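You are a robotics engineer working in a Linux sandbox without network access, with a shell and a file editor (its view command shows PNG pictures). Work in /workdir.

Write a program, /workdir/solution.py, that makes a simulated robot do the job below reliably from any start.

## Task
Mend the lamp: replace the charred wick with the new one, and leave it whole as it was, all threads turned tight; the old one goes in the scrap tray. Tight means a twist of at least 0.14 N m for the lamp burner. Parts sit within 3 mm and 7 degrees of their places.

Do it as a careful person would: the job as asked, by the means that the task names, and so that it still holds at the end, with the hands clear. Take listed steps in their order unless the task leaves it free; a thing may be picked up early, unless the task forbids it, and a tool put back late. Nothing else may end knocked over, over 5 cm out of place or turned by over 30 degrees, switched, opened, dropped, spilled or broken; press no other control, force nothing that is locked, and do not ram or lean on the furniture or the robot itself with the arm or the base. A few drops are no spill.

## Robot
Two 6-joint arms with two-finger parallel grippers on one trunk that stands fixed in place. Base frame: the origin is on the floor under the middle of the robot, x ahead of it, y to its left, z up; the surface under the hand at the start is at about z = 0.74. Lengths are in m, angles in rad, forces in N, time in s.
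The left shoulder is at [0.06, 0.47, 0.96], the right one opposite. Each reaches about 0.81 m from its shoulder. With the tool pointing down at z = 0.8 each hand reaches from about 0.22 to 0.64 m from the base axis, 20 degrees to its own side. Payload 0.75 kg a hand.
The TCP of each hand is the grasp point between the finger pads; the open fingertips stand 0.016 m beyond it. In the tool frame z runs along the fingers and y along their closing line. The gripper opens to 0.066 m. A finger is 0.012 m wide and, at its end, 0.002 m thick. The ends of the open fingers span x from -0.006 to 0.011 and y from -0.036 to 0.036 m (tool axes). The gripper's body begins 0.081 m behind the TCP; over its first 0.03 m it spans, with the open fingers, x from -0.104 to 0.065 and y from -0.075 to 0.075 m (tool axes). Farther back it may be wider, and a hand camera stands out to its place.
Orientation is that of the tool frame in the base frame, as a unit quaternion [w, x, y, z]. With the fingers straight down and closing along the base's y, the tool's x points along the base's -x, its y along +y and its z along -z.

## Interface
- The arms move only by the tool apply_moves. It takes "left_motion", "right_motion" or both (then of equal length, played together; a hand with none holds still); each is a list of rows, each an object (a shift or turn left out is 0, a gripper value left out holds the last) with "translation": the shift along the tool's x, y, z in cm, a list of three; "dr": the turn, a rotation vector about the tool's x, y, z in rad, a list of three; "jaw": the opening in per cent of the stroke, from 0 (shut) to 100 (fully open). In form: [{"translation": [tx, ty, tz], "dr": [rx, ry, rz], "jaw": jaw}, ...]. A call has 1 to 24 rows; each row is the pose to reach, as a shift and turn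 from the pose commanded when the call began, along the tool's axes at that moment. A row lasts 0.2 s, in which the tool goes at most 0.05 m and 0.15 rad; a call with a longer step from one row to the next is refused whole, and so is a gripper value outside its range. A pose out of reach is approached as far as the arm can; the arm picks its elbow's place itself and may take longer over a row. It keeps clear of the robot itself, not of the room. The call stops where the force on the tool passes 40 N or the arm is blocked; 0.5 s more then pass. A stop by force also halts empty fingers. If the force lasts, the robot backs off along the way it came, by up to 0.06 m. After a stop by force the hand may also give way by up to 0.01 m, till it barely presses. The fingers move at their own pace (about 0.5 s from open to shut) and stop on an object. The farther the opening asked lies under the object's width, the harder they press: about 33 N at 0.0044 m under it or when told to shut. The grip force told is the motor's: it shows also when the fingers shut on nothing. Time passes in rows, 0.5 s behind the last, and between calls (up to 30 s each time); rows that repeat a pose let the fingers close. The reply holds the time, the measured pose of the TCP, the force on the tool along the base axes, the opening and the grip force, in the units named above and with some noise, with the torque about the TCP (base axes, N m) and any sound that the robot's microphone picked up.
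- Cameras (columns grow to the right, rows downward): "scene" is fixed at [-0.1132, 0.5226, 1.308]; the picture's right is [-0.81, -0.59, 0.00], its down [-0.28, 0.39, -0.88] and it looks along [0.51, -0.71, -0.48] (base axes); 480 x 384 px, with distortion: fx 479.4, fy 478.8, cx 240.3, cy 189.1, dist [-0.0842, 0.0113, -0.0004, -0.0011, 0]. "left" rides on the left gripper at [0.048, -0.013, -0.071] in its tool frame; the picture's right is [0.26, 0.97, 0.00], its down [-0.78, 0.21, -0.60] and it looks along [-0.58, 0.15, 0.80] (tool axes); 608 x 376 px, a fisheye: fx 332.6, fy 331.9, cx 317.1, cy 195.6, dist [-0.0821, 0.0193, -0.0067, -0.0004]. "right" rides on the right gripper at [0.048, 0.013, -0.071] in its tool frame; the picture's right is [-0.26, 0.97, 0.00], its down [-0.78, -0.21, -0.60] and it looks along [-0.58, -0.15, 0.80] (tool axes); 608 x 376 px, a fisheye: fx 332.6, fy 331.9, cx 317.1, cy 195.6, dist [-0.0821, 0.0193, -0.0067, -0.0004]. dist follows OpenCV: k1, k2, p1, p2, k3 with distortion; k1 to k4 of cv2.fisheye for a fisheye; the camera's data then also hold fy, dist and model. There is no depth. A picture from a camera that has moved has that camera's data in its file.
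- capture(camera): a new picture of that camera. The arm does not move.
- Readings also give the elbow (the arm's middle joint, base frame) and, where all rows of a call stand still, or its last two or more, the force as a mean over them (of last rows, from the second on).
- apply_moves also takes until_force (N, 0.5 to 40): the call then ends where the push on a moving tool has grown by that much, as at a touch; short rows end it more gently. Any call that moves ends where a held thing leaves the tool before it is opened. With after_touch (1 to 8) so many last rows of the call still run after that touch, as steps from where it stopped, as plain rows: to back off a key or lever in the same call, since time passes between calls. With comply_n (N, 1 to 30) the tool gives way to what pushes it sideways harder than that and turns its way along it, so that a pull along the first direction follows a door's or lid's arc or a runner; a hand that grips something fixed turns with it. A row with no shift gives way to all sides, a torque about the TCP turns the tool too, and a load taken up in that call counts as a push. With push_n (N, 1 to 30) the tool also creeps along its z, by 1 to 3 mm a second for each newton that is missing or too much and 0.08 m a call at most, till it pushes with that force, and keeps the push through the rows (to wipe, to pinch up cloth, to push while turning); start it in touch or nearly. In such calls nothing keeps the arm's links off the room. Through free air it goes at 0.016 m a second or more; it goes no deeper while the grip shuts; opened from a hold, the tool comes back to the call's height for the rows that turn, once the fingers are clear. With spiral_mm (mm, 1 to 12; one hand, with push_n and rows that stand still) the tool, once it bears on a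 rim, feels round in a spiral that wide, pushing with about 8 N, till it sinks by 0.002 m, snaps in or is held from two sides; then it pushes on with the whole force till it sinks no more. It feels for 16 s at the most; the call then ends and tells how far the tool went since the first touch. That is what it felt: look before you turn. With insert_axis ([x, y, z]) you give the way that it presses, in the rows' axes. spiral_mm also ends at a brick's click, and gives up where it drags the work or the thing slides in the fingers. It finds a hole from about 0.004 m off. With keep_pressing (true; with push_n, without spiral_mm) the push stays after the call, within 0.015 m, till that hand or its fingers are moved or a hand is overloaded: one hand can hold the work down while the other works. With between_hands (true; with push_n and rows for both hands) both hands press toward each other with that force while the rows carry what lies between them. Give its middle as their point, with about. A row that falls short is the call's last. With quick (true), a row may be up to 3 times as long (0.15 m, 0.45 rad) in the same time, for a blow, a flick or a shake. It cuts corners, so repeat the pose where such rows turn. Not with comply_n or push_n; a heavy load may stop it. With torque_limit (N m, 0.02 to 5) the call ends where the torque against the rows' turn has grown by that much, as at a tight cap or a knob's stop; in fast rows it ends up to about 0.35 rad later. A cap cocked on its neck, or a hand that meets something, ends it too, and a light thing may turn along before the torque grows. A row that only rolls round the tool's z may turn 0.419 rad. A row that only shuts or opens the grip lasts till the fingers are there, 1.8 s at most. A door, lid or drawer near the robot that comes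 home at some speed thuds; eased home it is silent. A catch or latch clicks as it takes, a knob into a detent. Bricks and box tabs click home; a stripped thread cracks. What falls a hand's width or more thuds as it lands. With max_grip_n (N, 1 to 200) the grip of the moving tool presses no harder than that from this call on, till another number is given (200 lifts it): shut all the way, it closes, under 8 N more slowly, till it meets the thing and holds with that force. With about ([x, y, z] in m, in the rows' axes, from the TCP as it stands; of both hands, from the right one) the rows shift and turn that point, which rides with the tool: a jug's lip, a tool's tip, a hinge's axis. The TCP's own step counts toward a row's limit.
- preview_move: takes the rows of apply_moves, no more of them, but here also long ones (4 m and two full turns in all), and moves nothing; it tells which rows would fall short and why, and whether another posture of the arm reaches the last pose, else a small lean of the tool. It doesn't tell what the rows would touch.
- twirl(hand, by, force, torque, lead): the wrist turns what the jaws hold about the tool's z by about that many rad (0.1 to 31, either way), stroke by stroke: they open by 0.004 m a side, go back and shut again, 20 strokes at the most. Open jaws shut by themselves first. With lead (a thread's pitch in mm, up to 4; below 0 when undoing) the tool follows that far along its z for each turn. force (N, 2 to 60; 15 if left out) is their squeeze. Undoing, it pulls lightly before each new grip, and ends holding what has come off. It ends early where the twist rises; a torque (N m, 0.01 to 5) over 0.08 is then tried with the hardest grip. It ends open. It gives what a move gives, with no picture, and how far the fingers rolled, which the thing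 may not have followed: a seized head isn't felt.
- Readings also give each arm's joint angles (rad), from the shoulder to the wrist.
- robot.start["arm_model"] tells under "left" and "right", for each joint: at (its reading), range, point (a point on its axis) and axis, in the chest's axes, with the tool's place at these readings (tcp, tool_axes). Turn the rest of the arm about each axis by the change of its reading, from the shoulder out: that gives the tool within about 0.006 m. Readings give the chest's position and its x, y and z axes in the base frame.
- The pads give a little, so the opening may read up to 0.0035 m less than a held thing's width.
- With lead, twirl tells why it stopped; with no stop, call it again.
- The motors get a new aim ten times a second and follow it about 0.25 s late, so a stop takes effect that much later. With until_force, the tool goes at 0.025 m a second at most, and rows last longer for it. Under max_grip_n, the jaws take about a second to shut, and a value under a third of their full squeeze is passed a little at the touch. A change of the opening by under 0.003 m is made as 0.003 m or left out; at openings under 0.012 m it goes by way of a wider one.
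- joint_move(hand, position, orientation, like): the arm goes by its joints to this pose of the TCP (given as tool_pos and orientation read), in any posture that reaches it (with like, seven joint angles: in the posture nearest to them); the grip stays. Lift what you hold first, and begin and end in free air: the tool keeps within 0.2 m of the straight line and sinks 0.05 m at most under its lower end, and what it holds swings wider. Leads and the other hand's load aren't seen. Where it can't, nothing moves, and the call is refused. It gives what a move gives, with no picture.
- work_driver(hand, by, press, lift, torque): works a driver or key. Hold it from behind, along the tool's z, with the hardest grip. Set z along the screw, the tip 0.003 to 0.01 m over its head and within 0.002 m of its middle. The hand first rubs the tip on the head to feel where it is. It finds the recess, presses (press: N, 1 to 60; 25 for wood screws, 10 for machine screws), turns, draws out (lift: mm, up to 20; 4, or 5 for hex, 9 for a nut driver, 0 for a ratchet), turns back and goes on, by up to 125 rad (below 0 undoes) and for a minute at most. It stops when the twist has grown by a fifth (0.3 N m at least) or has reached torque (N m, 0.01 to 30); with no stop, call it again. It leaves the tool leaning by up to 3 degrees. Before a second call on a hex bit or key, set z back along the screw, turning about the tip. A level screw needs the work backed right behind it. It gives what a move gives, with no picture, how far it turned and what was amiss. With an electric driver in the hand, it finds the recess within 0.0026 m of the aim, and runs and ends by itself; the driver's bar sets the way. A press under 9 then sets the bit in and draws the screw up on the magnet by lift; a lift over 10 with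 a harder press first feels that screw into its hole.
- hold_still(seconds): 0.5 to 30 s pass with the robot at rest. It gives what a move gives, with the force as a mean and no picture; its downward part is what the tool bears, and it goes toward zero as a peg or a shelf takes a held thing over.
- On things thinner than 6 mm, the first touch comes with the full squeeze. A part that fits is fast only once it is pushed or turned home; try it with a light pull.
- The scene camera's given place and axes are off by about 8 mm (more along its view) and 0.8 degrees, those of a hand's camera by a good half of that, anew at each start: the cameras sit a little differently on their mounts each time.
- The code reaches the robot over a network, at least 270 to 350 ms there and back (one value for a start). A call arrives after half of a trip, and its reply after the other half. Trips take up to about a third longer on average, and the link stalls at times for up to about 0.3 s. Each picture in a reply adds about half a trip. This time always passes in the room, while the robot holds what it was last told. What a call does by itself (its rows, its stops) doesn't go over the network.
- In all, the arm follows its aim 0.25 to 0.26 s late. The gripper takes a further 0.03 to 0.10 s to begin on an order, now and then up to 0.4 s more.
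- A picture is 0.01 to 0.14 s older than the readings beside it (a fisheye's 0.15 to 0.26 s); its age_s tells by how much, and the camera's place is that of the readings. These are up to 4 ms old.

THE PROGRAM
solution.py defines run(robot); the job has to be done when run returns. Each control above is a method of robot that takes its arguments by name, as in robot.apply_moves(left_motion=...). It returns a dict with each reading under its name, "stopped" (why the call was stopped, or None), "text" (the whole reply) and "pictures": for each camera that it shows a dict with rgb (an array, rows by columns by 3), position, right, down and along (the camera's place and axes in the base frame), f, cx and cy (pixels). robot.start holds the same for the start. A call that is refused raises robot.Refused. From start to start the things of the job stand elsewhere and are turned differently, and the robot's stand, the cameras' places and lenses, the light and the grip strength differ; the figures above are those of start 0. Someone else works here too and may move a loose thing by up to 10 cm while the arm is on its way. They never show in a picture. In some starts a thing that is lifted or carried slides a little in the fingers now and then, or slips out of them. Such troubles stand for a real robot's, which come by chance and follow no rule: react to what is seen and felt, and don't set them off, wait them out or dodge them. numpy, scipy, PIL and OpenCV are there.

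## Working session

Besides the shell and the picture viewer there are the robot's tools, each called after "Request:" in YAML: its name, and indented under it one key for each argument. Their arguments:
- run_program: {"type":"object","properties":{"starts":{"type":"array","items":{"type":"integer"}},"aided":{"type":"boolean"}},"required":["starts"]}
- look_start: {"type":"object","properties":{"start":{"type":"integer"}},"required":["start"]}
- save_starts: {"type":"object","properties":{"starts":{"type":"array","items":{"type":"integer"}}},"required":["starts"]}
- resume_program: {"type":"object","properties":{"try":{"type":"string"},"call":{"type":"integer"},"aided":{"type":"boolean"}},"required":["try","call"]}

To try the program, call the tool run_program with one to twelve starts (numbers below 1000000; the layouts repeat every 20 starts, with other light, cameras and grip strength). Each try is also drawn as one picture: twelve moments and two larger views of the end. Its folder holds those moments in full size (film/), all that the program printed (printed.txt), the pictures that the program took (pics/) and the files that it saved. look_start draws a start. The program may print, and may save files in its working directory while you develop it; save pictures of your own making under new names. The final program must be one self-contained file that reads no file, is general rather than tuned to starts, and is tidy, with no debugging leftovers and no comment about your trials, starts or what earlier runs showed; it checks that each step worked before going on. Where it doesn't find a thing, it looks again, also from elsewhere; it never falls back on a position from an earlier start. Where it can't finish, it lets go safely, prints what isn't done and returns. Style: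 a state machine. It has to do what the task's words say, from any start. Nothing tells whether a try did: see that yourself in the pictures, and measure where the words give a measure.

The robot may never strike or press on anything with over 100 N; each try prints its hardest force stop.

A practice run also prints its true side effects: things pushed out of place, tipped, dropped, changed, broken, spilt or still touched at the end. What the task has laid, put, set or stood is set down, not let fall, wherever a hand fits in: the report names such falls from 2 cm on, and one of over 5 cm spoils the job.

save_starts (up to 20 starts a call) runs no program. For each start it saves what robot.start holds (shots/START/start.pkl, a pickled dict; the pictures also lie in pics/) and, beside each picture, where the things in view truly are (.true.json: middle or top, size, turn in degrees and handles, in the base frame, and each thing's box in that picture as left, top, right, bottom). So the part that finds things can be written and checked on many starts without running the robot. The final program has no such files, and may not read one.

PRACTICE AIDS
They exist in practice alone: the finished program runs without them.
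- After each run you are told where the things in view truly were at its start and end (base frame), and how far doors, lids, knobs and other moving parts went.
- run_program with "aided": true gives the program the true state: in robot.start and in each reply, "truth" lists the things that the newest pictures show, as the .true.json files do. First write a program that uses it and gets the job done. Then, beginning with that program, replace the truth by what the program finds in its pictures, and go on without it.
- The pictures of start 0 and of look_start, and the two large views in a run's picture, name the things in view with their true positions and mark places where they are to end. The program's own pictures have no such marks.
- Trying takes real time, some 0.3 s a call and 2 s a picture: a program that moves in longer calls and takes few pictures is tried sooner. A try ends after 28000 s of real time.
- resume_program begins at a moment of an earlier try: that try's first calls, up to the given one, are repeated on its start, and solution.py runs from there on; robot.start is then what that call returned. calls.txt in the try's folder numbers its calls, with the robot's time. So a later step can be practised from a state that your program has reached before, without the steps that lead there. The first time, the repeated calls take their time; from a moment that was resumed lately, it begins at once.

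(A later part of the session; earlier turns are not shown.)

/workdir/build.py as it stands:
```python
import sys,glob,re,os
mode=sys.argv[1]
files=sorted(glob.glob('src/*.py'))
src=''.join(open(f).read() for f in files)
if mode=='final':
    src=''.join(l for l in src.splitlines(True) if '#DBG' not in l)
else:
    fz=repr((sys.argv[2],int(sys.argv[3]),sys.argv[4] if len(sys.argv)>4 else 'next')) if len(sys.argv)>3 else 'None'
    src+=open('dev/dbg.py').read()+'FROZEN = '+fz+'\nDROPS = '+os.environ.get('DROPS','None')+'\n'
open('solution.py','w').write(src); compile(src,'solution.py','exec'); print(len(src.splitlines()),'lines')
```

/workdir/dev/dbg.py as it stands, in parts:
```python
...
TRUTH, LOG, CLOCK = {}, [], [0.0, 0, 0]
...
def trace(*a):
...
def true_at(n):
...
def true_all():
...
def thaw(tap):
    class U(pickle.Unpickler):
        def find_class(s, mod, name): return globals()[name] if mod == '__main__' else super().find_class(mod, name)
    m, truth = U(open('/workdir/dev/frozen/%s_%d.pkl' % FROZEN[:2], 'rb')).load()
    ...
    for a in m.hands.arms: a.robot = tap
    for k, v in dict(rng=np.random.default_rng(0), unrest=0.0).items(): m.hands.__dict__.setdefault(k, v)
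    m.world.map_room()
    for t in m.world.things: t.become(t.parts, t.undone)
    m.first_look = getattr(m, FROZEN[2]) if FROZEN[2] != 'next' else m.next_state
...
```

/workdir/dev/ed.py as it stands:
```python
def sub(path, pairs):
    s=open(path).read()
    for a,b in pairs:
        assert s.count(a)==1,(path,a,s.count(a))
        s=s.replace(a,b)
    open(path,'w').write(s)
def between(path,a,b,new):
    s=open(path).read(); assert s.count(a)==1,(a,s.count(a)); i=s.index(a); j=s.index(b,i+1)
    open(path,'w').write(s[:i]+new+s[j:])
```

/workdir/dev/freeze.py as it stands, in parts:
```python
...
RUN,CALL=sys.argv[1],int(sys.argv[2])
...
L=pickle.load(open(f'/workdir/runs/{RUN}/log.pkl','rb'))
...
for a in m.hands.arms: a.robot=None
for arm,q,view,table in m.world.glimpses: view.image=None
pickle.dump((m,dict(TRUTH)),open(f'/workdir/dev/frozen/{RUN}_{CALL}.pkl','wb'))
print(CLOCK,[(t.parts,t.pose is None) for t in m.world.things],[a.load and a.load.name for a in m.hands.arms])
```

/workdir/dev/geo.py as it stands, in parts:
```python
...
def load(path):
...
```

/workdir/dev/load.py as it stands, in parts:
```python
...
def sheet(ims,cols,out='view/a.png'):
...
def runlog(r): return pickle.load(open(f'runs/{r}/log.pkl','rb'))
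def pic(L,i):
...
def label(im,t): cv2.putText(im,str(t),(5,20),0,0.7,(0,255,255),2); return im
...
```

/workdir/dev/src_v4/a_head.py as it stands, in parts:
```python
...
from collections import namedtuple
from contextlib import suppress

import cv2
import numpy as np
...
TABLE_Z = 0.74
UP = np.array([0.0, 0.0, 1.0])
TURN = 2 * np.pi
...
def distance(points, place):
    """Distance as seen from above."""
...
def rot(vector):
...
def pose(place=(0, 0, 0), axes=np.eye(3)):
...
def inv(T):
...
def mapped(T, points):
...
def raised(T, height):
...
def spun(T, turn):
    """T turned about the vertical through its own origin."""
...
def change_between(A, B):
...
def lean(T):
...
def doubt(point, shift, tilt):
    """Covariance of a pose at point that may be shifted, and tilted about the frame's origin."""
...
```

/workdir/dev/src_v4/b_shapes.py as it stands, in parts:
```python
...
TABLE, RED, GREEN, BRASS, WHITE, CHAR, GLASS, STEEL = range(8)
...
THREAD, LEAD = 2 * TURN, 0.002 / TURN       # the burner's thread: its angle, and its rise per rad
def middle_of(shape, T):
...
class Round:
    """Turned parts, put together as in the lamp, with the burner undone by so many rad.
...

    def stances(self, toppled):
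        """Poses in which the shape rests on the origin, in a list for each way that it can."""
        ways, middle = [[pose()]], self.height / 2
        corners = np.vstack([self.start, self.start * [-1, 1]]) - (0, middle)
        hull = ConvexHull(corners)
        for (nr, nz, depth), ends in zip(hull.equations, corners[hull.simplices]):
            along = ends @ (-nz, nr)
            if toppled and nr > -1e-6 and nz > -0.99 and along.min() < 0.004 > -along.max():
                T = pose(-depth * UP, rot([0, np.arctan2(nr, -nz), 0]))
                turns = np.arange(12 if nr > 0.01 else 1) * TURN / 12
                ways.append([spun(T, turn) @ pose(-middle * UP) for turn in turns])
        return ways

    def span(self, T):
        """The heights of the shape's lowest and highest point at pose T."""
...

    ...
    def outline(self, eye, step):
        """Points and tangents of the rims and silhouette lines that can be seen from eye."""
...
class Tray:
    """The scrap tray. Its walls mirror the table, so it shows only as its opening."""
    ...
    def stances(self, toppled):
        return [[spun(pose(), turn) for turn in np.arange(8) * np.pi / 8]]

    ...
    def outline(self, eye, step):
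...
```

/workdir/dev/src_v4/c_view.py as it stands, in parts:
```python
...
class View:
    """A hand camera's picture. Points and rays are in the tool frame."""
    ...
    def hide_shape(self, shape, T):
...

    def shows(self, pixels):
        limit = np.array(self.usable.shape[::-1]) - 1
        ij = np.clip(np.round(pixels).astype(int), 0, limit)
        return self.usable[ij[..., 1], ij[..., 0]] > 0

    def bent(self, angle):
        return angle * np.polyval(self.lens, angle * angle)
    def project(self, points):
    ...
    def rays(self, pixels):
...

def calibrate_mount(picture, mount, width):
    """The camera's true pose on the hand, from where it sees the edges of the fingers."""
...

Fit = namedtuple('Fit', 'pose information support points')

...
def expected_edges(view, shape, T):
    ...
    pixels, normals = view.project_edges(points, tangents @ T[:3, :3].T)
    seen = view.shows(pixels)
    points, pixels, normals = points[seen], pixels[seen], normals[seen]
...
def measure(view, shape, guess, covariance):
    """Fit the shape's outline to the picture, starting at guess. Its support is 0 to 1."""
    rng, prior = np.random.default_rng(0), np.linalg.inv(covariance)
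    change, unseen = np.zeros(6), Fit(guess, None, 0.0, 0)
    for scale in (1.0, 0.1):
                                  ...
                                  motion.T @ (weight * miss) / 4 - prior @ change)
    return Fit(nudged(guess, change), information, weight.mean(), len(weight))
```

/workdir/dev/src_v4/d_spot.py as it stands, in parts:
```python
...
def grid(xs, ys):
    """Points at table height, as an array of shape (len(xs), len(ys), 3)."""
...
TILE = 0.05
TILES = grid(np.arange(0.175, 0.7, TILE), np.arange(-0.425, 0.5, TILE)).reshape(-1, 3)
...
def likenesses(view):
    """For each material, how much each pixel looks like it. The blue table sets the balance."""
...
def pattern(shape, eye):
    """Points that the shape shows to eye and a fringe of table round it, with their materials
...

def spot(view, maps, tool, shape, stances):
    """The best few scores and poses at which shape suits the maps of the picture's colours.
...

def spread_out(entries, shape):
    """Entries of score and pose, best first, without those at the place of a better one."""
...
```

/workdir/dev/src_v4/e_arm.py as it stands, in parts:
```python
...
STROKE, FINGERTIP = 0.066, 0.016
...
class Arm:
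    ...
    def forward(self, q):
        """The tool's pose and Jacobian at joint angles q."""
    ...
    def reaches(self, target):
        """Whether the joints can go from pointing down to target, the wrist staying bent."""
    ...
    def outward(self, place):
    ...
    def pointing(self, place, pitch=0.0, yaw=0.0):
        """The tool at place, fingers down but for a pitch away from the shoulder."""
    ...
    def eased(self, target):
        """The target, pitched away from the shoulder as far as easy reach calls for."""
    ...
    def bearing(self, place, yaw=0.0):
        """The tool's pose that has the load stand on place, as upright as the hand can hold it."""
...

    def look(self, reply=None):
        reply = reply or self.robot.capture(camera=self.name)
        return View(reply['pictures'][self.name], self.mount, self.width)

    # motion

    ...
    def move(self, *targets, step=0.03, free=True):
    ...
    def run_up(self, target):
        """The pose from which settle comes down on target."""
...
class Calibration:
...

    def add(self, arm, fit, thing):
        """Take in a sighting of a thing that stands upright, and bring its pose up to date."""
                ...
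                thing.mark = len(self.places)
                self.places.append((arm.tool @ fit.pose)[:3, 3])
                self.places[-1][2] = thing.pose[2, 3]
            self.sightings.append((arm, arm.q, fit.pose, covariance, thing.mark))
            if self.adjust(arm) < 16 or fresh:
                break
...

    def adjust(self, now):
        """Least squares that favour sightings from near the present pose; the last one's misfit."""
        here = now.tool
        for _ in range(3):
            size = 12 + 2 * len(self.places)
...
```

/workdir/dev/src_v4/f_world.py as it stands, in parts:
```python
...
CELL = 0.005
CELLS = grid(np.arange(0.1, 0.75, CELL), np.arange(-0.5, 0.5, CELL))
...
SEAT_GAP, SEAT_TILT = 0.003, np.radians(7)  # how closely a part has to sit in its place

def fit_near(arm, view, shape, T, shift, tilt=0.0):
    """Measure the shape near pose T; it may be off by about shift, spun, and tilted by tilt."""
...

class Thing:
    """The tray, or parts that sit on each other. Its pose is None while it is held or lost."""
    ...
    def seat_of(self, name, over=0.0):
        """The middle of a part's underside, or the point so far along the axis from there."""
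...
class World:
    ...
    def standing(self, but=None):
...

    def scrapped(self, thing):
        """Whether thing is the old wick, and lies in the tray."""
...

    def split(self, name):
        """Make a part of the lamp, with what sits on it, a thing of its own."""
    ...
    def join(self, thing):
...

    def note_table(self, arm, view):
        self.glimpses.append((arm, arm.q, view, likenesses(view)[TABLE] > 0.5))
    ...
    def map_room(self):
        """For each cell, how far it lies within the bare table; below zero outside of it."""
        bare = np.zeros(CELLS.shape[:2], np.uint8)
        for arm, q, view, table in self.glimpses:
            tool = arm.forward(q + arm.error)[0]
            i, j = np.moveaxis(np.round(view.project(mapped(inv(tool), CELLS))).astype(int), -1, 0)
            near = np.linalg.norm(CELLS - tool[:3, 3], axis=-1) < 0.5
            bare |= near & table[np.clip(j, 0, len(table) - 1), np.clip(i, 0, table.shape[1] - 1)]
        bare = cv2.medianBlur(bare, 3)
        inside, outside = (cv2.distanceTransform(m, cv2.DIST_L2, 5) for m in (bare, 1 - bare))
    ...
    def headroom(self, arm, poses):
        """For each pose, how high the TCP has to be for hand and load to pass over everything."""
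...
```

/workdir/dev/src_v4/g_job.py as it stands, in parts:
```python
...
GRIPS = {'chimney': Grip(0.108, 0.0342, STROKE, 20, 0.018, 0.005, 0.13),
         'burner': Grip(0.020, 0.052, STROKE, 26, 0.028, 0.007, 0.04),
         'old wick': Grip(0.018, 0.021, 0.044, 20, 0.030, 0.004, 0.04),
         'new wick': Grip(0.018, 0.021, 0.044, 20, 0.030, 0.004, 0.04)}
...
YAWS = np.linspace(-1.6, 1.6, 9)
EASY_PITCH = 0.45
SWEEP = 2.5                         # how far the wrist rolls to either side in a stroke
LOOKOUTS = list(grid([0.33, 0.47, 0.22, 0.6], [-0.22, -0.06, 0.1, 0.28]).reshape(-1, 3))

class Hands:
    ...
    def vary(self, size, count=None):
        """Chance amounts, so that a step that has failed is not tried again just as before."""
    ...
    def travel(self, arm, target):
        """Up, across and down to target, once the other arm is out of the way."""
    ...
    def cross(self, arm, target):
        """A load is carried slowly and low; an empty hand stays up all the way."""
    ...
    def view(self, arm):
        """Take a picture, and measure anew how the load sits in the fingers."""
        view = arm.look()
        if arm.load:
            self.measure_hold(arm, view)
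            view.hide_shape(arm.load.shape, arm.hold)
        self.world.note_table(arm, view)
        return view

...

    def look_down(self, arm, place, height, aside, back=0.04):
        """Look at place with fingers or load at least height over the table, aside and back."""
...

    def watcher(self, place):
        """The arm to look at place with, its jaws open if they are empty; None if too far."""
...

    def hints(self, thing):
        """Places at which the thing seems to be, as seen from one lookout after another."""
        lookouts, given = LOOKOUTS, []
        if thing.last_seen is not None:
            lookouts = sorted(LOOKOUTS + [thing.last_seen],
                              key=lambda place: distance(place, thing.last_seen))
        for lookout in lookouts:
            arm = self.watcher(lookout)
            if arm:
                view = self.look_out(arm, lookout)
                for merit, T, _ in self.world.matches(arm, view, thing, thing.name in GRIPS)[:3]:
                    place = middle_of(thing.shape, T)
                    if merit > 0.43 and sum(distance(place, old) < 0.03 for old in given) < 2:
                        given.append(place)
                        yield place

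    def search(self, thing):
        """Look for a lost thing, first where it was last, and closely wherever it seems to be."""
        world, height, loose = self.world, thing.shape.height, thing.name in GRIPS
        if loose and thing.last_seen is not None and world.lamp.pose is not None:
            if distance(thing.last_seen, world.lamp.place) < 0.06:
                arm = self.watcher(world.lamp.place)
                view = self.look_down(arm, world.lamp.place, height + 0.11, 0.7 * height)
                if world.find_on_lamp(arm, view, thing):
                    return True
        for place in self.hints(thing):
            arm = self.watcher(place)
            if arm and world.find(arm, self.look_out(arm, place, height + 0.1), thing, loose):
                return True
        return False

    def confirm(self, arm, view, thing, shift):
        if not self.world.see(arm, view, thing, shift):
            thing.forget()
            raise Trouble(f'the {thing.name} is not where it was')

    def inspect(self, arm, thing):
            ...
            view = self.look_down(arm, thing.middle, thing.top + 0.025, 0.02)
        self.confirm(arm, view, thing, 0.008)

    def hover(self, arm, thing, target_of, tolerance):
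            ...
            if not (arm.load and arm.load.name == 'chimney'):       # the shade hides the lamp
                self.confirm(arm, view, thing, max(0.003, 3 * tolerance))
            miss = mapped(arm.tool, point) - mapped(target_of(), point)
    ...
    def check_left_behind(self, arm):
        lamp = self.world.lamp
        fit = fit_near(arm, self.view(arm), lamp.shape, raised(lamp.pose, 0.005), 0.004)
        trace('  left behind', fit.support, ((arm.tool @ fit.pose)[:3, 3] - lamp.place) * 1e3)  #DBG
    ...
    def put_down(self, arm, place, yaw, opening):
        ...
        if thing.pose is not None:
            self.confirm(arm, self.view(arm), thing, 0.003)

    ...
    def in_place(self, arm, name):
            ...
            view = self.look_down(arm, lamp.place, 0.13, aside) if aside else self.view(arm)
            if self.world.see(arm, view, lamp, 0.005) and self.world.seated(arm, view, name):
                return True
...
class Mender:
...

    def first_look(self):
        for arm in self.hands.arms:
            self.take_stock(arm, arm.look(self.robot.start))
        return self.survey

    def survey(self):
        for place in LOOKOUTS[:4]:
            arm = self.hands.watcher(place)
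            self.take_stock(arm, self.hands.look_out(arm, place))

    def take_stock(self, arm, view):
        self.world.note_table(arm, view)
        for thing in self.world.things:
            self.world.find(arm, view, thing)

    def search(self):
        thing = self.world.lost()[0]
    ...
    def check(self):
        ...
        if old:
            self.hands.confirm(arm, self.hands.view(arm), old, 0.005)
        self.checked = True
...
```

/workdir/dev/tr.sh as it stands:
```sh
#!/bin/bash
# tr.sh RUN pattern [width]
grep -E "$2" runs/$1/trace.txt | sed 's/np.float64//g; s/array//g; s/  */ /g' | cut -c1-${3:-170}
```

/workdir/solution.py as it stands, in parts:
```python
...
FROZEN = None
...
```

View /workdir/view/a.png

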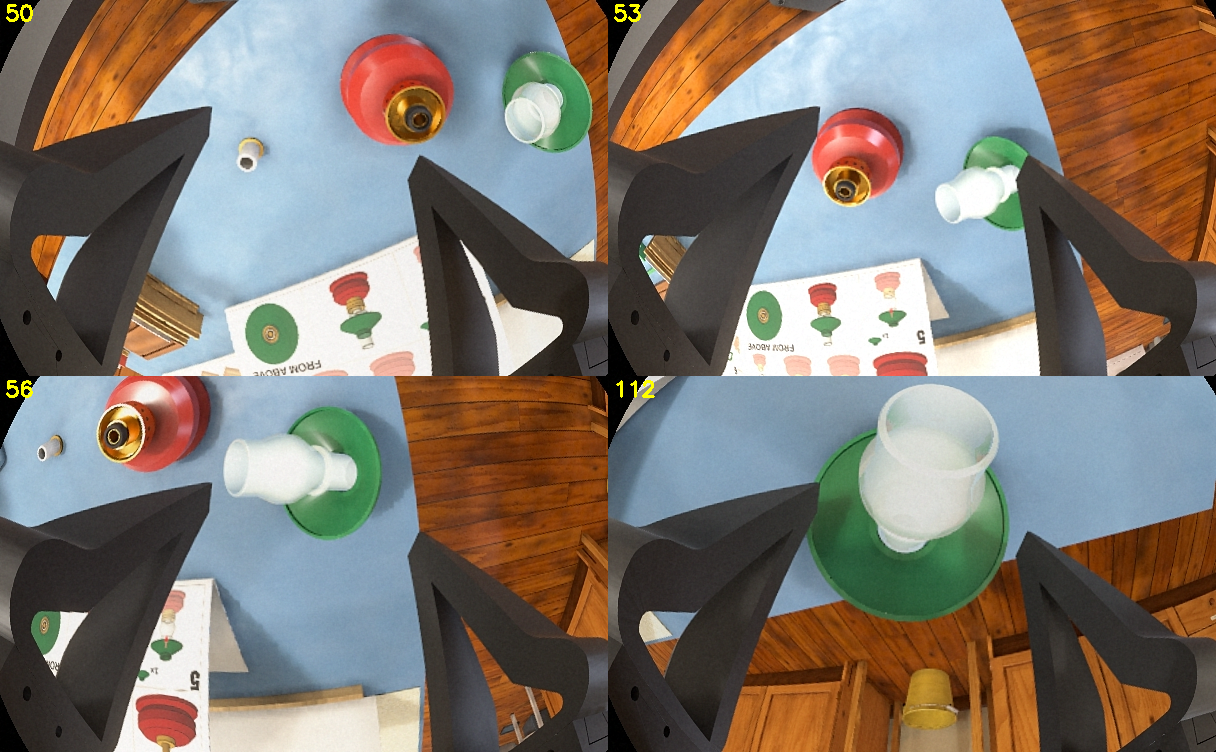

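```bash
cd /workdir && python3 - <<'E'
exec(open('dev/ed.py').read())
sub('src/c_view.py',[
("Fit = namedtuple('Fit', 'pose information support points')","Fit = namedtuple('Fit', 'pose information support')"),
("Fit(guess, None, 0.0, 0)","Fit(guess, None, 0.0)"),
("information, weight.mean(), len(weight))","information, weight.mean())"),
("""    def bent(self, angle):""","""    def free_ray(self):
        \"\"\"The line of sight through the middle of the widest free part of the picture.\"\"\"
        room = cv2.distanceTransform(self.usable, cv2.DIST_L2, 5)
        return self.rays(np.array(cv2.minMaxLoc(room)[3]))

    def bent(self, angle):"""),
("""def calibrate_mount(""","""class Sight(View):
    \"\"\"A view with the posture of the arm that took it.\"\"\"

    def __init__(self, arm, reply):
        super().__init__(reply['pictures'][arm.name], arm.mount, arm.width)
        self.arm, self.q = arm, arm.q

    @property
    def tool(self):
        return self.arm.forward(self.q + self.arm.error)[0]


def calibrate_mount("""),
])
between('src/d_spot.py',"def spot(view","def spread_out",'''def spot(view, maps, shape, stances):
    """The best few scores and poses at which shape suits the maps of the picture's colours.

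    Each stance (a pose on the origin) is tried all over each tile of the table that is not bare.
    """
    back, eye, found = inv(view.tool), mapped(view.tool, view.mount[:3, 3]), []
    count = 12 if shape.radius < 0.03 else 7
    offsets = TILE * ((np.arange(count) + 0.5) / count - 0.5)
    shifts = grid(offsets, offsets).reshape(-1, 3) * [1, 1, 0]
    for centre in TILES:
        j, i = view.index(view.project(mapped(back, centre + shifts + shape.height / 2 * UP)))
        if np.linalg.norm(centre - eye) > 0.6 or not view.usable[j, i][maps[TABLE, j, i] < 0.6].any():
            continue
        for stance in stances:
            T = pose(centre) @ stance
            points, materials, groups = pattern(shape, mapped(inv(T), eye))
            j, i = view.index(view.project(mapped(back, mapped(T, points) + shifts[:, None])))
            shares = maps[materials, j, i] @ groups / groups.sum(0)
            scores = np.exp(np.average(np.log(shares + 0.02), 1, np.sqrt(groups.sum(0))))
            found.append((scores.max(), pose(shifts[scores.argmax()]) @ T))
    return spread_out(found, shape)[:3]


''')
sub('src/d_spot.py',[("> 0.015\n","> 0.02\n")])
sub('src/c_view.py',[("""    def shows(self, pixels):
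        limit = np.array(self.usable.shape[::-1]) - 1
        ij = np.clip(np.round(pixels).astype(int), 0, limit)
        return self.usable[ij[..., 1], ij[..., 0]] > 0
""","""    def index(self, pixels):
        \"\"\"Rows and columns of the pixels, kept within the picture.\"\"\"
        ij = np.clip(np.round(pixels).astype(int), 0, np.array(self.usable.shape[::-1]) - 1)
        return ij[..., 1], ij[..., 0]
"""),
("seen = view.shows(pixels)","seen = view.usable[view.index(pixels)] > 0")])
sub('src/e_arm.py',[("""    def look(self, reply=None):
        reply = reply or self.robot.capture(camera=self.name)
        return View(reply['pictures'][self.name], self.mount, self.width)

""",""),
("    def add(self, arm, fit, thing):","    def add(self, view, fit, thing):"),
("self.places.append((arm.tool @ fit.pose)[:3, 3])","self.places.append((view.tool @ fit.pose)[:3, 3])"),
("self.sightings.append((arm, arm.q, fit.pose, covariance, thing.mark))","self.sightings.append((view.arm, view.q, fit.pose, covariance, thing.mark))"),
("if self.adjust(arm) < 16 or fresh:","if self.adjust(view.tool) < 16 or fresh:"),
("""    def adjust(self, now):
        \"\"\"Least squares that favour sightings from near the present pose; the last one's misfit.\"\"\"
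        here = now.tool
""","""    def adjust(self, here):
        \"\"\"Least squares that favour the sightings from near here; gives the last one's misfit.\"\"\"
"""),
])
between('src/f_world.py',"def fit_near(","class Thing",'''def fit_near(view, shape, T, shift, tilt=0.0):
    """Measure the shape near pose T; it may be off by about shift, spun, and tilted by tilt."""
    tool = view.tool
    covariance = (doubt((T - tool)[:3, 3], [shift, shift, min(shift, 0.004)], 4 * shift)
                  + doubt(0 * UP, 0, [tilt, tilt, 25 * shift]))
    turn = np.kron(np.eye(2), tool[:3, :3])
    return measure(view, shape, inv(tool) @ T, turn.T @ covariance @ turn)


''')
between('src/f_world.py',"    def note_table(","    # room",'''    def note_table(self, view):
        self.glimpses.append((view, likenesses(view)[TABLE] > 0.5))
        self.map_room()

    def see(self, view, thing, shift):
        """Measure the thing about where it is thought to be. False if it is not there."""
        fit = fit_near(view, thing.shape, thing.pose, shift)
        if fit.support > thing.shape.sure:
            self.accept(view, fit, thing)
        else: trace('  not seen', thing.name, fit.support)  #DBG
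        return fit.support > thing.shape.sure

    def accept(self, view, fit, thing):
        old = thing.place.copy()  #DBG
        if thing.fallen:
            thing.pose = view.tool @ fit.pose
        else:
            thing.pose = spun(thing.pose, change_between(thing.pose, view.tool @ fit.pose)[5])
            self.calibration.add(view, fit, thing)
        trace('  seen', view.arm.name[0], thing.name, fit.support, 'moved', (thing.place - old)[:2] * 1e3, 'res', ((view.tool @ fit.pose)[:3, 3] - thing.place) * 1e3, np.degrees((view.tool @ fit.pose)[:2, 2]), 'err', (thing.middle - true_at(thing.name))[:2] * 1e3, 'mark', thing.mark)  #DBG

    def find(self, view, thing):
        """Search the whole picture for the thing standing upright on the table."""
        shape, found = thing.shape, []
        for score, T in spot(view, likenesses(view), shape, shape.stances(False)):
            fit = fit_near(view, shape, T, 0.005, 0.04)
            trace('  spotted', thing.name, score, fit.support, T[:2, 3] * 1e3, true_at(thing.name)[:2] * 1e3) if score > 0.5 else 0  #DBG
            if fit.support > shape.sure and score + fit.support > 0.55 + 1.5 * shape.sure:
                found.append((score + fit.support, T, fit))
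        if found:
            _, thing.pose, fit = max(found, key=lambda entry: entry[0])
            self.accept(view, fit, thing)

    def traces(self, view, thing):
        """Scores and places at which the picture's colours suit the thing, however it lies.

        The other things are left out of the picture, and the tray's floor counts as table.
        """
        back, in_tray, shape = inv(view.tool), np.zeros_like(view.usable), thing.shape
        for other in self.standing(thing):
            if other is self.tray:
                rim = view.project(mapped(back @ other.pose, other.shape.outline(None, CELL)[0]))
                cv2.fillConvexPoly(in_tray, cv2.convexHull(rim.astype(np.int32)), 1)
            else:
                view.hide_shape(other.shape, back @ other.pose)
        maps = likenesses(view)
        floor = maps[STEEL] * in_tray * view.usable
        maps *= 1 - floor
        maps[TABLE] += floor
        return [(score, middle_of(shape, T))
                for score, T in spot(view, maps, shape, shape.stances(thing.name in GRIPS))]

    def identify(self, views, thing, near):
        """Try each stance of the thing on two close views of a place; whether one suits both."""
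        shape, found = thing.shape, []
        places = [(score, place) for score, place in self.traces(views[0], thing)
                  if score > 0.4 and distance(place, near) < 0.04]
        self.traces(views[1], thing)
        for (score, place), stance in product(places, shape.stances(thing.name in GRIPS)):
            floor = TABLE_Z + Tray.floor * (thing is not self.tray and self.in_tray(place))
            T = pose(np.r_[(place - middle_of(shape, stance))[:2], floor]) @ stance
            first = fit_near(views[0], shape, T, 0.005, 0.04)
            second = fit_near(views[1], shape, views[0].tool @ first.pose, 0.002)
            support = (first.support + second.support) / 2
            trace('  stance', thing.name, round(np.degrees(lean(T))), score, first.support, second.support, place[:2] * 1e3, true_at(thing.name)[:2] * 1e3) if support > 0.8 * shape.sure else 0  #DBG
            if support > shape.sure and score + support > 0.55 + 1.5 * shape.sure:
                found.append((support + 0.03 * (lean(T) < 0.1), T, second))
        if found:
            _, thing.pose, fit = max(found, key=lambda entry: entry[0])
            thing.fallen = lean(thing.pose) > 0.1
            self.accept(views[1], fit, thing)
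        return bool(found)

    def find_on_lamp(self, view, thing):
        """Whether a part that has slipped has come to rest in its seat, or over it."""
        shape = Round(thing.parts, among=self.lamp.parts)
        seats = [self.lamp.seat_of(thing.name, LEAD * THREAD * (thing.name == 'burner') + over)
                 for over in (0, 0.01, 0.02, 0.03)]
        fit = max([fit_near(view, shape, pose(seat), 0.003, 0.08) for seat in seats],
                  key=lambda fit: fit.support)
        T = view.tool @ fit.pose
        trace('  on lamp', thing.name, fit.support, (T[:3, 3] - seats[0]) * 1e3, np.degrees(lean(T)), true_all())  #DBG
        if fit.support > shape.sure:
            thing.pose, thing.fallen = T, True
            if np.linalg.norm(thing.place - seats[0]) < SEAT_GAP and lean(T) < SEAT_TILT:
                self.join(thing)
        return fit.support > shape.sure

    def seated(self, view, name):
        """Whether the picture shows the part in its place, as measured from the parts below."""
        lamp, at = self.lamp, self.lamp.parts.index(name)
        below, above = lamp.parts[:at], lamp.parts[at:]
        base = fit_near(view, Round(below, lamp.undone, above), lamp.pose, 0.002)
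        seat = base.pose @ pose(lamp.shape.seats[name] * UP)
        part = measure(view, Round(above, among=below), seat, doubt(0 * UP, 0.002, 0.04))
        offset = inv(seat) @ part.pose
        trace('  seating', name, part.support, base.support, offset[:3, 3] * 1e3, np.degrees(lean(offset)), true_all())  #DBG
        return (part.support > Round.sure - 0.05 and lean(offset) < SEAT_TILT
                and np.linalg.norm(offset[:3, 3]) < SEAT_GAP)

''')
between('src/f_world.py',"    def scrapped(","    def split(",'''    def in_tray(self, place):
        return (self.tray.pose is not None
                and all(np.abs(mapped(inv(self.tray.pose), place)[:2]) < Tray.half))

    def scrapped(self, thing):
        """Whether thing is the old wick, and lies in the tray."""
        return thing in self.standing() and thing.name == 'old wick' and self.in_tray(thing.middle)

''')
sub('src/f_world.py',[("""        for arm, q, view, table in self.glimpses:
            tool = arm.forward(q + arm.error)[0]
            i, j = np.moveaxis(np.round(view.project(mapped(inv(tool), CELLS))).astype(int), -1, 0)
            near = np.linalg.norm(CELLS - tool[:3, 3], axis=-1) < 0.5
            bare |= near & table[np.clip(j, 0, len(table) - 1), np.clip(i, 0, table.shape[1] - 1)]
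""","""        for view, table in self.glimpses:
            cells = mapped(inv(view.tool), CELLS)
            bare |= table[view.index(view.project(cells))] & (np.linalg.norm(cells, axis=-1) < 0.5)
""")])
sub('src/a_head.py',[("from contextlib import suppress\n","from contextlib import suppress\nfrom itertools import product\n")])
between('src/b_shapes.py',"    def stances(self, toppled):\n        \"\"\"Poses","    def span(",'''    def stances(self, toppled):
        """Poses in which the shape rests on the origin: upright, and with toppled all others."""
        found, middle = [pose()], self.height / 2
        corners = np.vstack([self.start, self.start * [-1, 1]]) - (0, middle)
        hull = ConvexHull(corners)
        for (nr, nz, depth), ends in zip(hull.equations, corners[hull.simplices]):
            along = ends @ (-nz, nr)
            if toppled and nr > -1e-6 and nz > -0.99 and along.min() < 0.004 > -along.max():
                T = pose(-depth * UP, rot([0, np.arctan2(nr, -nz), 0]))
                turns = np.arange(12 if nr > 0.01 else 1) * TURN / 12
                found += [spun(T, turn) @ pose(-middle * UP) for turn in turns]
        return found

''')
sub('src/b_shapes.py',[("return [[spun(pose(), turn) for turn in np.arange(8) * np.pi / 8]]","return [spun(pose(), turn) for turn in np.arange(8) * np.pi / 8]")])

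sub('src/g_job.py',[
("        view = arm.look()\n","        view = Sight(arm, arm.robot.capture(camera=arm.name))\n"),
("        self.world.note_table(arm, view)\n        return view","        self.world.note_table(view)\n        return view"),
("""    def confirm(self, arm, view, thing, shift):
        if not self.world.see(arm, view, thing, shift):""","""    def confirm(self, view, thing, shift):
        if not self.world.see(view, thing, shift):"""),
("self.confirm(arm, view, thing, 0.008)","self.confirm(view, thing, 0.008)"),
("self.confirm(arm, view, thing, max(","self.confirm(view, thing, max("),
("fit_near(arm, self.view(arm), lamp.shape","fit_near(self.view(arm), lamp.shape"),
("self.confirm(arm, self.view(arm), thing, 0.003)","self.confirm(self.view(arm), thing, 0.003)"),
("self.world.see(arm, view, lamp, 0.005) and self.world.seated(arm, view, name)","self.world.see(view, lamp, 0.005) and self.world.seated(view, name)"),
("self.hands.confirm(arm, self.hands.view(arm), old, 0.005)","self.hands.confirm(self.hands.view(arm), old, 0.005)"),
])
between('src/g_job.py',"    def look_down(","    def watcher(",'''    def look_from(self, arm, target):
        """Come down to target, or as near over it as is safe, and take a picture."""
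        lack = self.world.headroom(arm, [target])[0] - target[2, 3]
        target = arm.eased(raised(target, max(0, lack)))
        self.travel(arm, arm.eased(arm.run_up(target)))
        arm.move(target, step=0.009)
        return self.view(arm)

    def look_down(self, arm, place, height, aside, back=0.04):
        """Look at place with fingers or load at least height over the table, aside and back."""
        out, yaw = arm.outward(place), self.vary(0.5)
        place = (np.r_[place[:2] + self.vary(0.015, 2), TABLE_Z + height] - back * out
                 - aside * arm.side * np.cross(UP, out))
        place[0] = max(place[0], NEAREST_X)
        return self.look_from(arm, arm.eased(arm.bearing(place, yaw) if arm.load
                                             else arm.pointing(place + FINGERTIP * UP, 0, yaw)))

    def look_out(self, arm, place, height=0.27, unlike=None):
        """Look at place through the free part of the picture, if asked unlike an earlier view."""
        blank = Sight(arm, arm.robot.start)
        if arm.load:
            blank.hide_shape(arm.load.shape, arm.hold)
        ray, choices = blank.free_ray(), []
        for pitch, yaw in product((0, 0.3), YAWS):
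            stand = np.r_[place[:2], TABLE_Z + FINGERTIP + height]
            for _ in range(6):
                T = arm.eased(arm.pointing(stand, pitch, yaw))
                eye, sight = mapped(T, arm.mount[:3, 3]), T[:3, :3] @ ray
                miss = (place - eye + sight * (eye[2] - TABLE_Z) / min(sight[2], -0.3)) * [1, 1, 0]
                stand = stand + 0.6 * miss
                stand[0] = max(stand[0], NEAREST_X)
                stand += max(0, 0.25 - distance(stand, arm.shoulder)) * arm.outward(stand)
            lack = self.world.headroom(arm, [T])[0] - T[2, 3]
            cost = 30 * (np.linalg.norm(miss) + max(0, lack)) + self.vary(0.3)
            if unlike:
                cost -= 5 * distance(eye, mapped(unlike.tool, arm.mount[:3, 3]))
            choices.append((cost + 0.2 * abs(yaw) + 0.3 * pitch, T))
        choices.sort(key=lambda choice: choice[0])
        return self.look_from(arm, next((T for _, T in choices if arm.reaches(T)), choices[0][1]))

''')
between('src/g_job.py',"    def hints(","    def confirm(",'''    def hints(self, thing):
        """Places at which the thing seems to be, from lookout after lookout; faint ones last."""
        lookouts, faint = LOOKOUTS, []
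        if thing.last_seen is not None:
            lookouts = sorted(LOOKOUTS + [thing.last_seen],
                              key=lambda place: distance(place, thing.last_seen))
        for lookout in lookouts:
            arm = self.watcher(lookout)
            for score, place in self.world.traces(self.look_out(arm, lookout), thing) if arm else []:
                trace('  hint', thing.name, score, place[:2] * 1e3, true_at(thing.name)[:2] * 1e3)  #DBG
                if score > 0.68:
                    yield place
                elif score > 0.45:
                    faint.append((score, place))
        yield from (place for _, place in sorted(faint, key=lambda hint: -hint[0])[:12])

    def search(self, thing):
        """Look for a lost thing, first where it was last, and closely wherever it seems to be."""
        world, height, tried = self.world, thing.shape.height, []
        if thing.name in GRIPS and thing.last_seen is not None and world.lamp.pose is not None:
            if distance(thing.last_seen, world.lamp.place) < 0.06:
                arm = self.watcher(world.lamp.place)
                view = self.look_down(arm, world.lamp.place, height + 0.11, 0.7 * height)
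                if world.find_on_lamp(view, thing):
                    return True
        for place in self.hints(thing):
            arm = self.watcher(place)
            if arm and sum(distance(place, old) < 0.03 for old in tried) < 2:
                tried.append(place)
                first = self.look_out(arm, place, height + 0.08)
                second = self.look_out(arm, place, height + 0.08, first)
                if world.identify([first, second], thing, place):
                    return True
        return False

''')
sub('src/g_job.py',[("EASY_PITCH = 0.45\n","EASY_PITCH = 0.45\nNEAREST_X = 0.2                     # the hands keep this far ahead of the trunk\n")])
between('src/g_job.py',"    def first_look(","    def search(self):",'''    def first_look(self):
        for arm in self.hands.arms:
            view = Sight(arm, self.robot.start)
            self.world.note_table(view)
            self.take_stock(view)
        return self.survey

    def survey(self):
        for place in LOOKOUTS[:4]:
            self.take_stock(self.hands.look_out(self.hands.watcher(place), place))

    def take_stock(self, view):
        for thing in self.world.things:
            self.world.find(view, thing)

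''')
E
grep -n "arm.look\|\.shows\|\.points" src/*.py dev/dbg.py; python3 build.py dev
```

```text
1885 lines
```

```bash
cd /workdir && python3 - <<'E'
exec(open('dev/ed.py').read())
sub('src/f_world.py',[("        self.traces(views[1], thing)\n","")])
sub('dev/freeze.py',[("for arm,q,view,table in m.world.glimpses: view.image=None","for g in m.world.glimpses: g[-2].image=None")])
sub('dev/dbg.py',[("    m.world.map_room()\n","""    for i, g in enumerate(m.world.glimpses):
        if len(g) == 4:
            g[2].__class__ = Sight; g[2].arm, g[2].q = g[:2]; m.world.glimpses[i] = g[2:]
    if 'pictures' not in tap.start or len(tap.start['pictures']) < 3: tap.start = {**tap.start, 'pictures': pickle.load(open('/workdir/dev/frozen/%s_pics.pkl' % FROZEN[0][-7:].lstrip('_'), 'rb'))}
    m.world.map_room()
""")])
sub('dev/freeze.py',[("pickle.dump((m,dict(TRUTH))","if L[0][0]=='start': pickle.dump(L[0][2]['pictures'],open('/workdir/dev/frozen/%s_pics.pkl'%RUN[-7:].lstrip('_'),'wb'))\npickle.dump((m,dict(TRUTH))")])
E
time python3 dev/freeze.py 022_start44 334; python3 build.py dev 022_start44 334 search; tail -3 runs/022_start44/calls.txt | cut -c1-100; sed -n '333,337p' runs/022_start44/calls.txt | cut -c1-100
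```

```text
scrap_old_wick: the tray is not where it was
scrap_old_wick: the tray is not where it was
scrap_old_wick: the tray is not where it was
fit_burner: the burner is not where it was
[611.7, 334, 0] [(['foot', 'new wick'], False), (['tray'], False), (['chimney', 'shade'], False), (['burner'], True), (['old wick'], False)] [None, None]
1888 lines
462 1147.4 s apply_moves
463 1148.9 s apply_moves
464 1152.2 s apply_moves
333 610.2 s apply_moves
334 611.7 s apply_moves
335 613.0 s apply_moves
336 618.1 s apply_moves
337 622.1 s apply_moves
real	0m49.623s
user	1m1.734s
sys	0m0.917s
```

Request:
resume_program:
  try: "022_start44"
  call: 334
  aided: true

```text
start 44: the program ran to its end; ended at 938 s after 171 calls; force stops 0; side effects: none; picture: runs/023_start44/film.png
truly, at the start (base frame, m): new wick middle [0.432, -0.034, 0.756], turned 172.0 degrees; lamp chimney middle [0.36, 0.12, 0.872], turned -90.0 degrees; lamp shade middle [0.36, 0.12, 0.88], turned -90.0 degrees; lamp burner middle [0.36, 0.12, 0.81], turned -90.0 degrees; lamp scrap top [0.325, -0.235, 0.744], turned -19.0 degrees; paraffin lamp foot middle [0.36, 0.12, 0.786], turned -90.0 degrees; scrap tray middle [0.325, -0.235, 0.751], turned -19.0 degrees; leaflet middle [0.595, 0.032, 0.873], turned -92.0 degrees; mould side middle [0.39, -0.368, 0.773], turned 180.0 degrees; mould side middle [0.39, -0.412, 0.773], turned 180.0 degrees; long divider middle [0.39, -0.459, 0.77], turned 0.0 degrees
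truly, at the end (base frame, m): new wick middle [0.36, 0.12, 0.818], turned 177.0 degrees; lamp chimney middle [0.36, 0.121, 0.872], turned -88.0 degrees; lamp shade middle [0.36, 0.121, 0.88], turned -88.0 degrees; lamp burner middle [0.36, 0.12, 0.81], turned 118.0 degrees; charred wick middle [0.324, -0.236, 0.76], turned -132.0 degrees; lamp scrap top [0.325, -0.235, 0.744], turned -19.0 degrees; mould side middle [0.39, -0.412, 0.773], turned 180.0 degrees; mould side middle [0.39, -0.368, 0.773], turned 180.0 degrees; long divider middle [0.39, -0.459, 0.77], turned 0.0 degrees; scrap tray middle [0.325, -0.235, 0.751], turned -19.0 degrees; clamping frame middle [0.302, -0.63, 0.757], turned -90.0 degrees; mould base middle [0.47, -0.63, 0.748], turned -90.0 degrees; paraffin lamp foot middle [0.36, 0.12, 0.786], turned -90.0 degrees
The lamp is mended.
```

```bash
cd /workdir && bash dev/tr.sh 023_start44 'STATE|hint|stance|seen|TROUBLE' 170 | head -40; python3 - <<'E'
exec(open('dev/load.py').read())
L=runlog('023_start44'); c=[i for i,x in enumerate(L) if x[0]=='capture']; print(c)
sheet([label(pic(L,i),i) for i in c[:4]],2)
E
```

```text
334 612 STATE search
339 624 hint burner 0.907 [239.58 27.08] [236. 37.]
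346 647 stance burner 0 0.928 0.381 0.383 [239.58 35.42] [236. 37.]
346 647 stance burner 90 0.928 0.167 0.155 [239.58 35.42] [236. 37.]
346 647 stance burner 90 0.928 0.207 0.152 [239.58 35.42] [236. 37.]
346 647 stance burner 90 0.928 0.19 0.211 [239.58 35.42] [236. 37.]
346 647 stance burner 90 0.928 0.215 0.218 [239.58 35.42] [236. 37.]
346 647 stance burner 90 0.928 0.213 0.182 [239.58 35.42] [236. 37.]
346 647 stance burner 90 0.928 0.223 0.165 [239.58 35.42] [236. 37.]
346 647 stance burner 90 0.928 0.211 0.148 [239.58 35.42] [236. 37.]
346 647 stance burner 180 0.928 0.187 0.169 [239.58 35.42] [236. 37.]
346 647 stance burner 67 0.928 0.176 0.163 [239.58 35.42] [236. 37.]
346 647 stance burner 67 0.928 0.187 0.197 [239.58 35.42] [236. 37.]
346 647 stance burner 67 0.928 0.191 0.158 [239.58 35.42] [236. 37.]
346 647 stance burner 67 0.928 0.201 0.19 [239.58 35.42] [236. 37.]
346 647 stance burner 67 0.928 0.187 0.155 [239.58 35.42] [236. 37.]
346 647 stance burner 67 0.928 0.168 0.18 [239.58 35.42] [236. 37.]
346 647 stance burner 67 0.928 0.157 0.203 [239.58 35.42] [236. 37.]
346 647 stance burner 67 0.928 0.243 0.18 [239.58 35.42] [236. 37.]
346 647 stance burner 67 0.928 0.225 0.158 [239.58 35.42] [236. 37.]
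346 647 stance burner 67 0.928 0.2 0.154 [239.58 35.42] [236. 37.]
346 647 stance burner 0 0.68 0.361 0.372 [252.08 52.08] [236. 37.]
346 647 stance burner 90 0.68 0.155 0.172 [252.08 52.08] [236. 37.]
346 647 stance burner 90 0.68 0.15 0.191 [252.08 52.08] [236. 37.]
346 647 stance burner 90 0.68 0.178 0.159 [252.08 52.08] [236. 37.]
346 647 stance burner 90 0.68 0.174 0.152 [252.08 52.08] [236. 37.]
346 647 stance burner 180 0.68 0.183 0.198 [252.08 52.08] [236. 37.]
346 647 stance burner 67 0.68 0.16 0.203 [252.08 52.08] [236. 37.]
346 647 stance burner 67 0.68 0.172 0.164 [252.08 52.08] [236. 37.]
346 647 stance burner 67 0.68 0.173 0.153 [252.08 52.08] [236. 37.]
346 647 seen l burner 0.383 moved [-0.99 -0.99] res [-0.3 -0.07 -0.26] [ 0.28 -0.23] err [ 2.59 -2.57] mark 16
346 647 STATE fit_burner
350 666 seen l burner 0.416 moved [0.16 1.67] res [ 0.48 -0.35 -1.07] [-0.42 0.34] err [ 2.76 -0.9 ] mark 16
354 674 seen l burner 0.37 moved [0.57 1.09] res [ 0.2 0.24 -0.6 ] [ 0.01 -0.16] err [3.33 0.19] mark 16
361 684 seen l burner 0.372 moved [0.05 0.32] res [ 0.28 0.17 -0.36] [-0.08 -0.18] err [3.38 0.5 ] mark 16
369 699 seen l foot 0.453 moved [-0.78 -1.28] res [-0.27 -0.41 0.39] [0.25 0.15] err [ 2.82 -3.28] mark 15
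377 710 seen l foot 0.547 moved [0.44 1.18] res [ 0.13 0.28 -0. ] [-0.11 -0.15] err [ 3.26 -2.09] mark 15
380 715 seen l foot 0.553 moved [ 0.28 -0.1 ] res [ 0.36 -0.02 1.05] [-0.14 -0.08] err [ 3.54 -2.19] mark 15
390 727 seen l foot 0.422 moved [-0.36 0.11] res [ 0.08 -0. -0.36] [-0.11 -0.08] err [ 3.19 -2.08] mark 17
390 727 STATE tighten_burner
[339, 343, 346, 350, 354, 361, 366, 369, 377, 380, 390, 394, 401, 404, 425, 446, 464, 468, 472, 477, 481, 487, 499, 503, 504]
```

View /workdir/view/a.png

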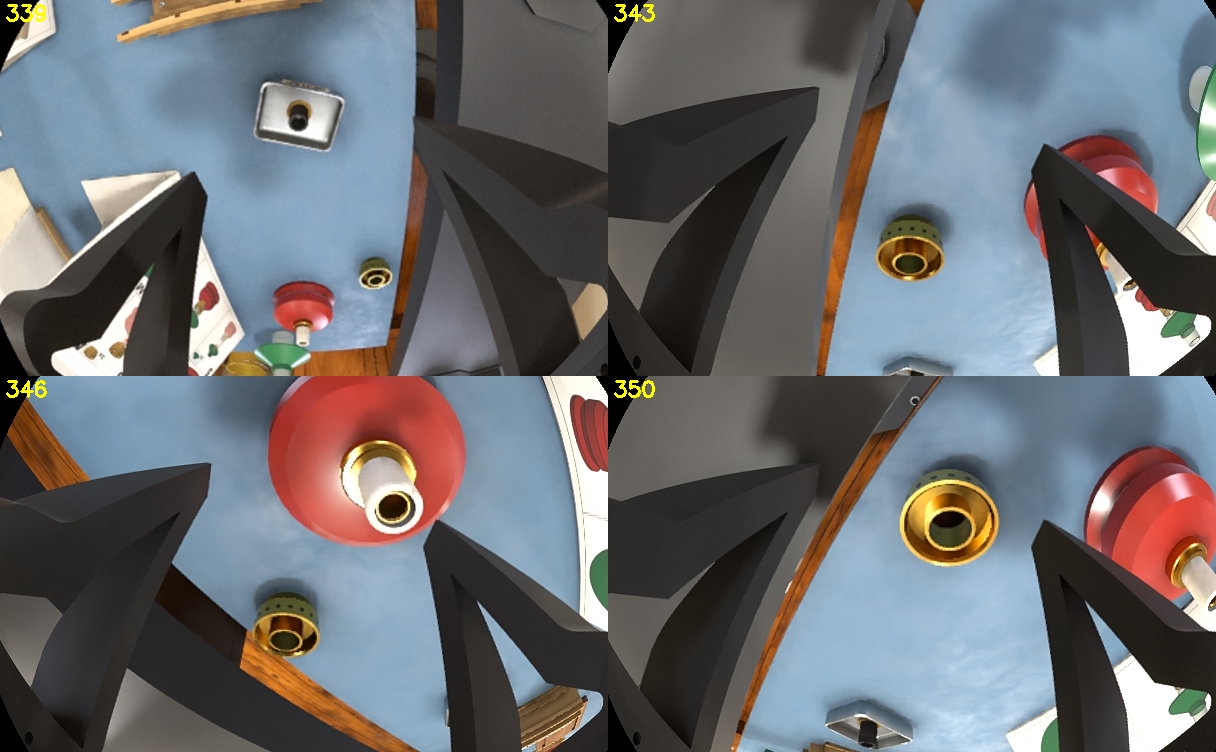

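```bash
cd /workdir && python3 - <<'E'
exec(open('dev/ed.py').read())
sub('src/c_view.py',[("""        \"\"\"The line of sight through the middle of the widest free part of the picture.\"\"\"
        room = cv2.distanceTransform(self.usable, cv2.DIST_L2, 5)
        return self.rays(np.array(cv2.minMaxLoc(room)[3]))
""","""        \"\"\"The line of sight through the widest free part of the picture's upper, nearer half.\"\"\"
        room = cv2.distanceTransform(self.usable, cv2.DIST_L2, 5)
        return self.rays(np.array(cv2.minMaxLoc(room[:160])[3]))
""")])
E
python3 dev/freeze.py 022_start44 370; python3 build.py dev 022_start44 370 search
```

```text
scrap_old_wick: the tray is not where it was
scrap_old_wick: the tray is not where it was
scrap_old_wick: the tray is not where it was
fit_burner: the burner is not where it was
[709.5, 370, 0] [(['foot', 'new wick'], False), (['tray'], False), (['chimney', 'shade'], False), (['burner'], True), (['old wick'], False)] [None, None]
1888 lines
```

Request:
resume_program:
  try: "022_start44"
  call: 370
  aided: true

```text
start 44: the program ran to its end; ended at 1069 s after 194 calls; force stops 0; side effects: none; picture: runs/024_start44/film.png
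truly, at the start (base frame, m): new wick middle [0.432, -0.034, 0.756], turned 172.0 degrees; lamp chimney middle [0.36, 0.12, 0.872], turned -90.0 degrees; lamp shade middle [0.36, 0.12, 0.88], turned -90.0 degrees; lamp burner middle [0.36, 0.12, 0.81], turned -90.0 degrees; lamp scrap top [0.325, -0.235, 0.744], turned -19.0 degrees; paraffin lamp foot middle [0.36, 0.12, 0.786], turned -90.0 degrees; scrap tray middle [0.325, -0.235, 0.751], turned -19.0 degrees; leaflet middle [0.595, 0.032, 0.873], turned -92.0 degrees; mould side middle [0.39, -0.368, 0.773], turned 180.0 degrees; mould side middle [0.39, -0.412, 0.773], turned 180.0 degrees; long divider middle [0.39, -0.459, 0.77], turned 0.0 degrees
truly, at the end (base frame, m): new wick middle [0.361, 0.12, 0.818], turned 172.0 degrees; lamp chimney middle [0.36, 0.121, 0.872], turned -88.0 degrees; lamp shade middle [0.36, 0.121, 0.88], turned -88.0 degrees; lamp burner middle [0.36, 0.12, 0.81], turned -108.0 degrees; charred wick middle [0.324, -0.236, 0.76], turned -132.0 degrees; lamp scrap top [0.325, -0.235, 0.744], turned -19.0 degrees; mould side middle [0.39, -0.412, 0.773], turned 180.0 degrees; mould side middle [0.39, -0.368, 0.773], turned 180.0 degrees; long divider middle [0.39, -0.459, 0.77], turned 0.0 degrees; scrap tray middle [0.325, -0.235, 0.751], turned -19.0 degrees; clamping frame middle [0.302, -0.63, 0.757], turned -90.0 degrees; mould base middle [0.47, -0.63, 0.748], turned -90.0 degrees; paraffin lamp foot middle [0.36, 0.12, 0.786], turned -96.0 degrees
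The lamp is mended.
```

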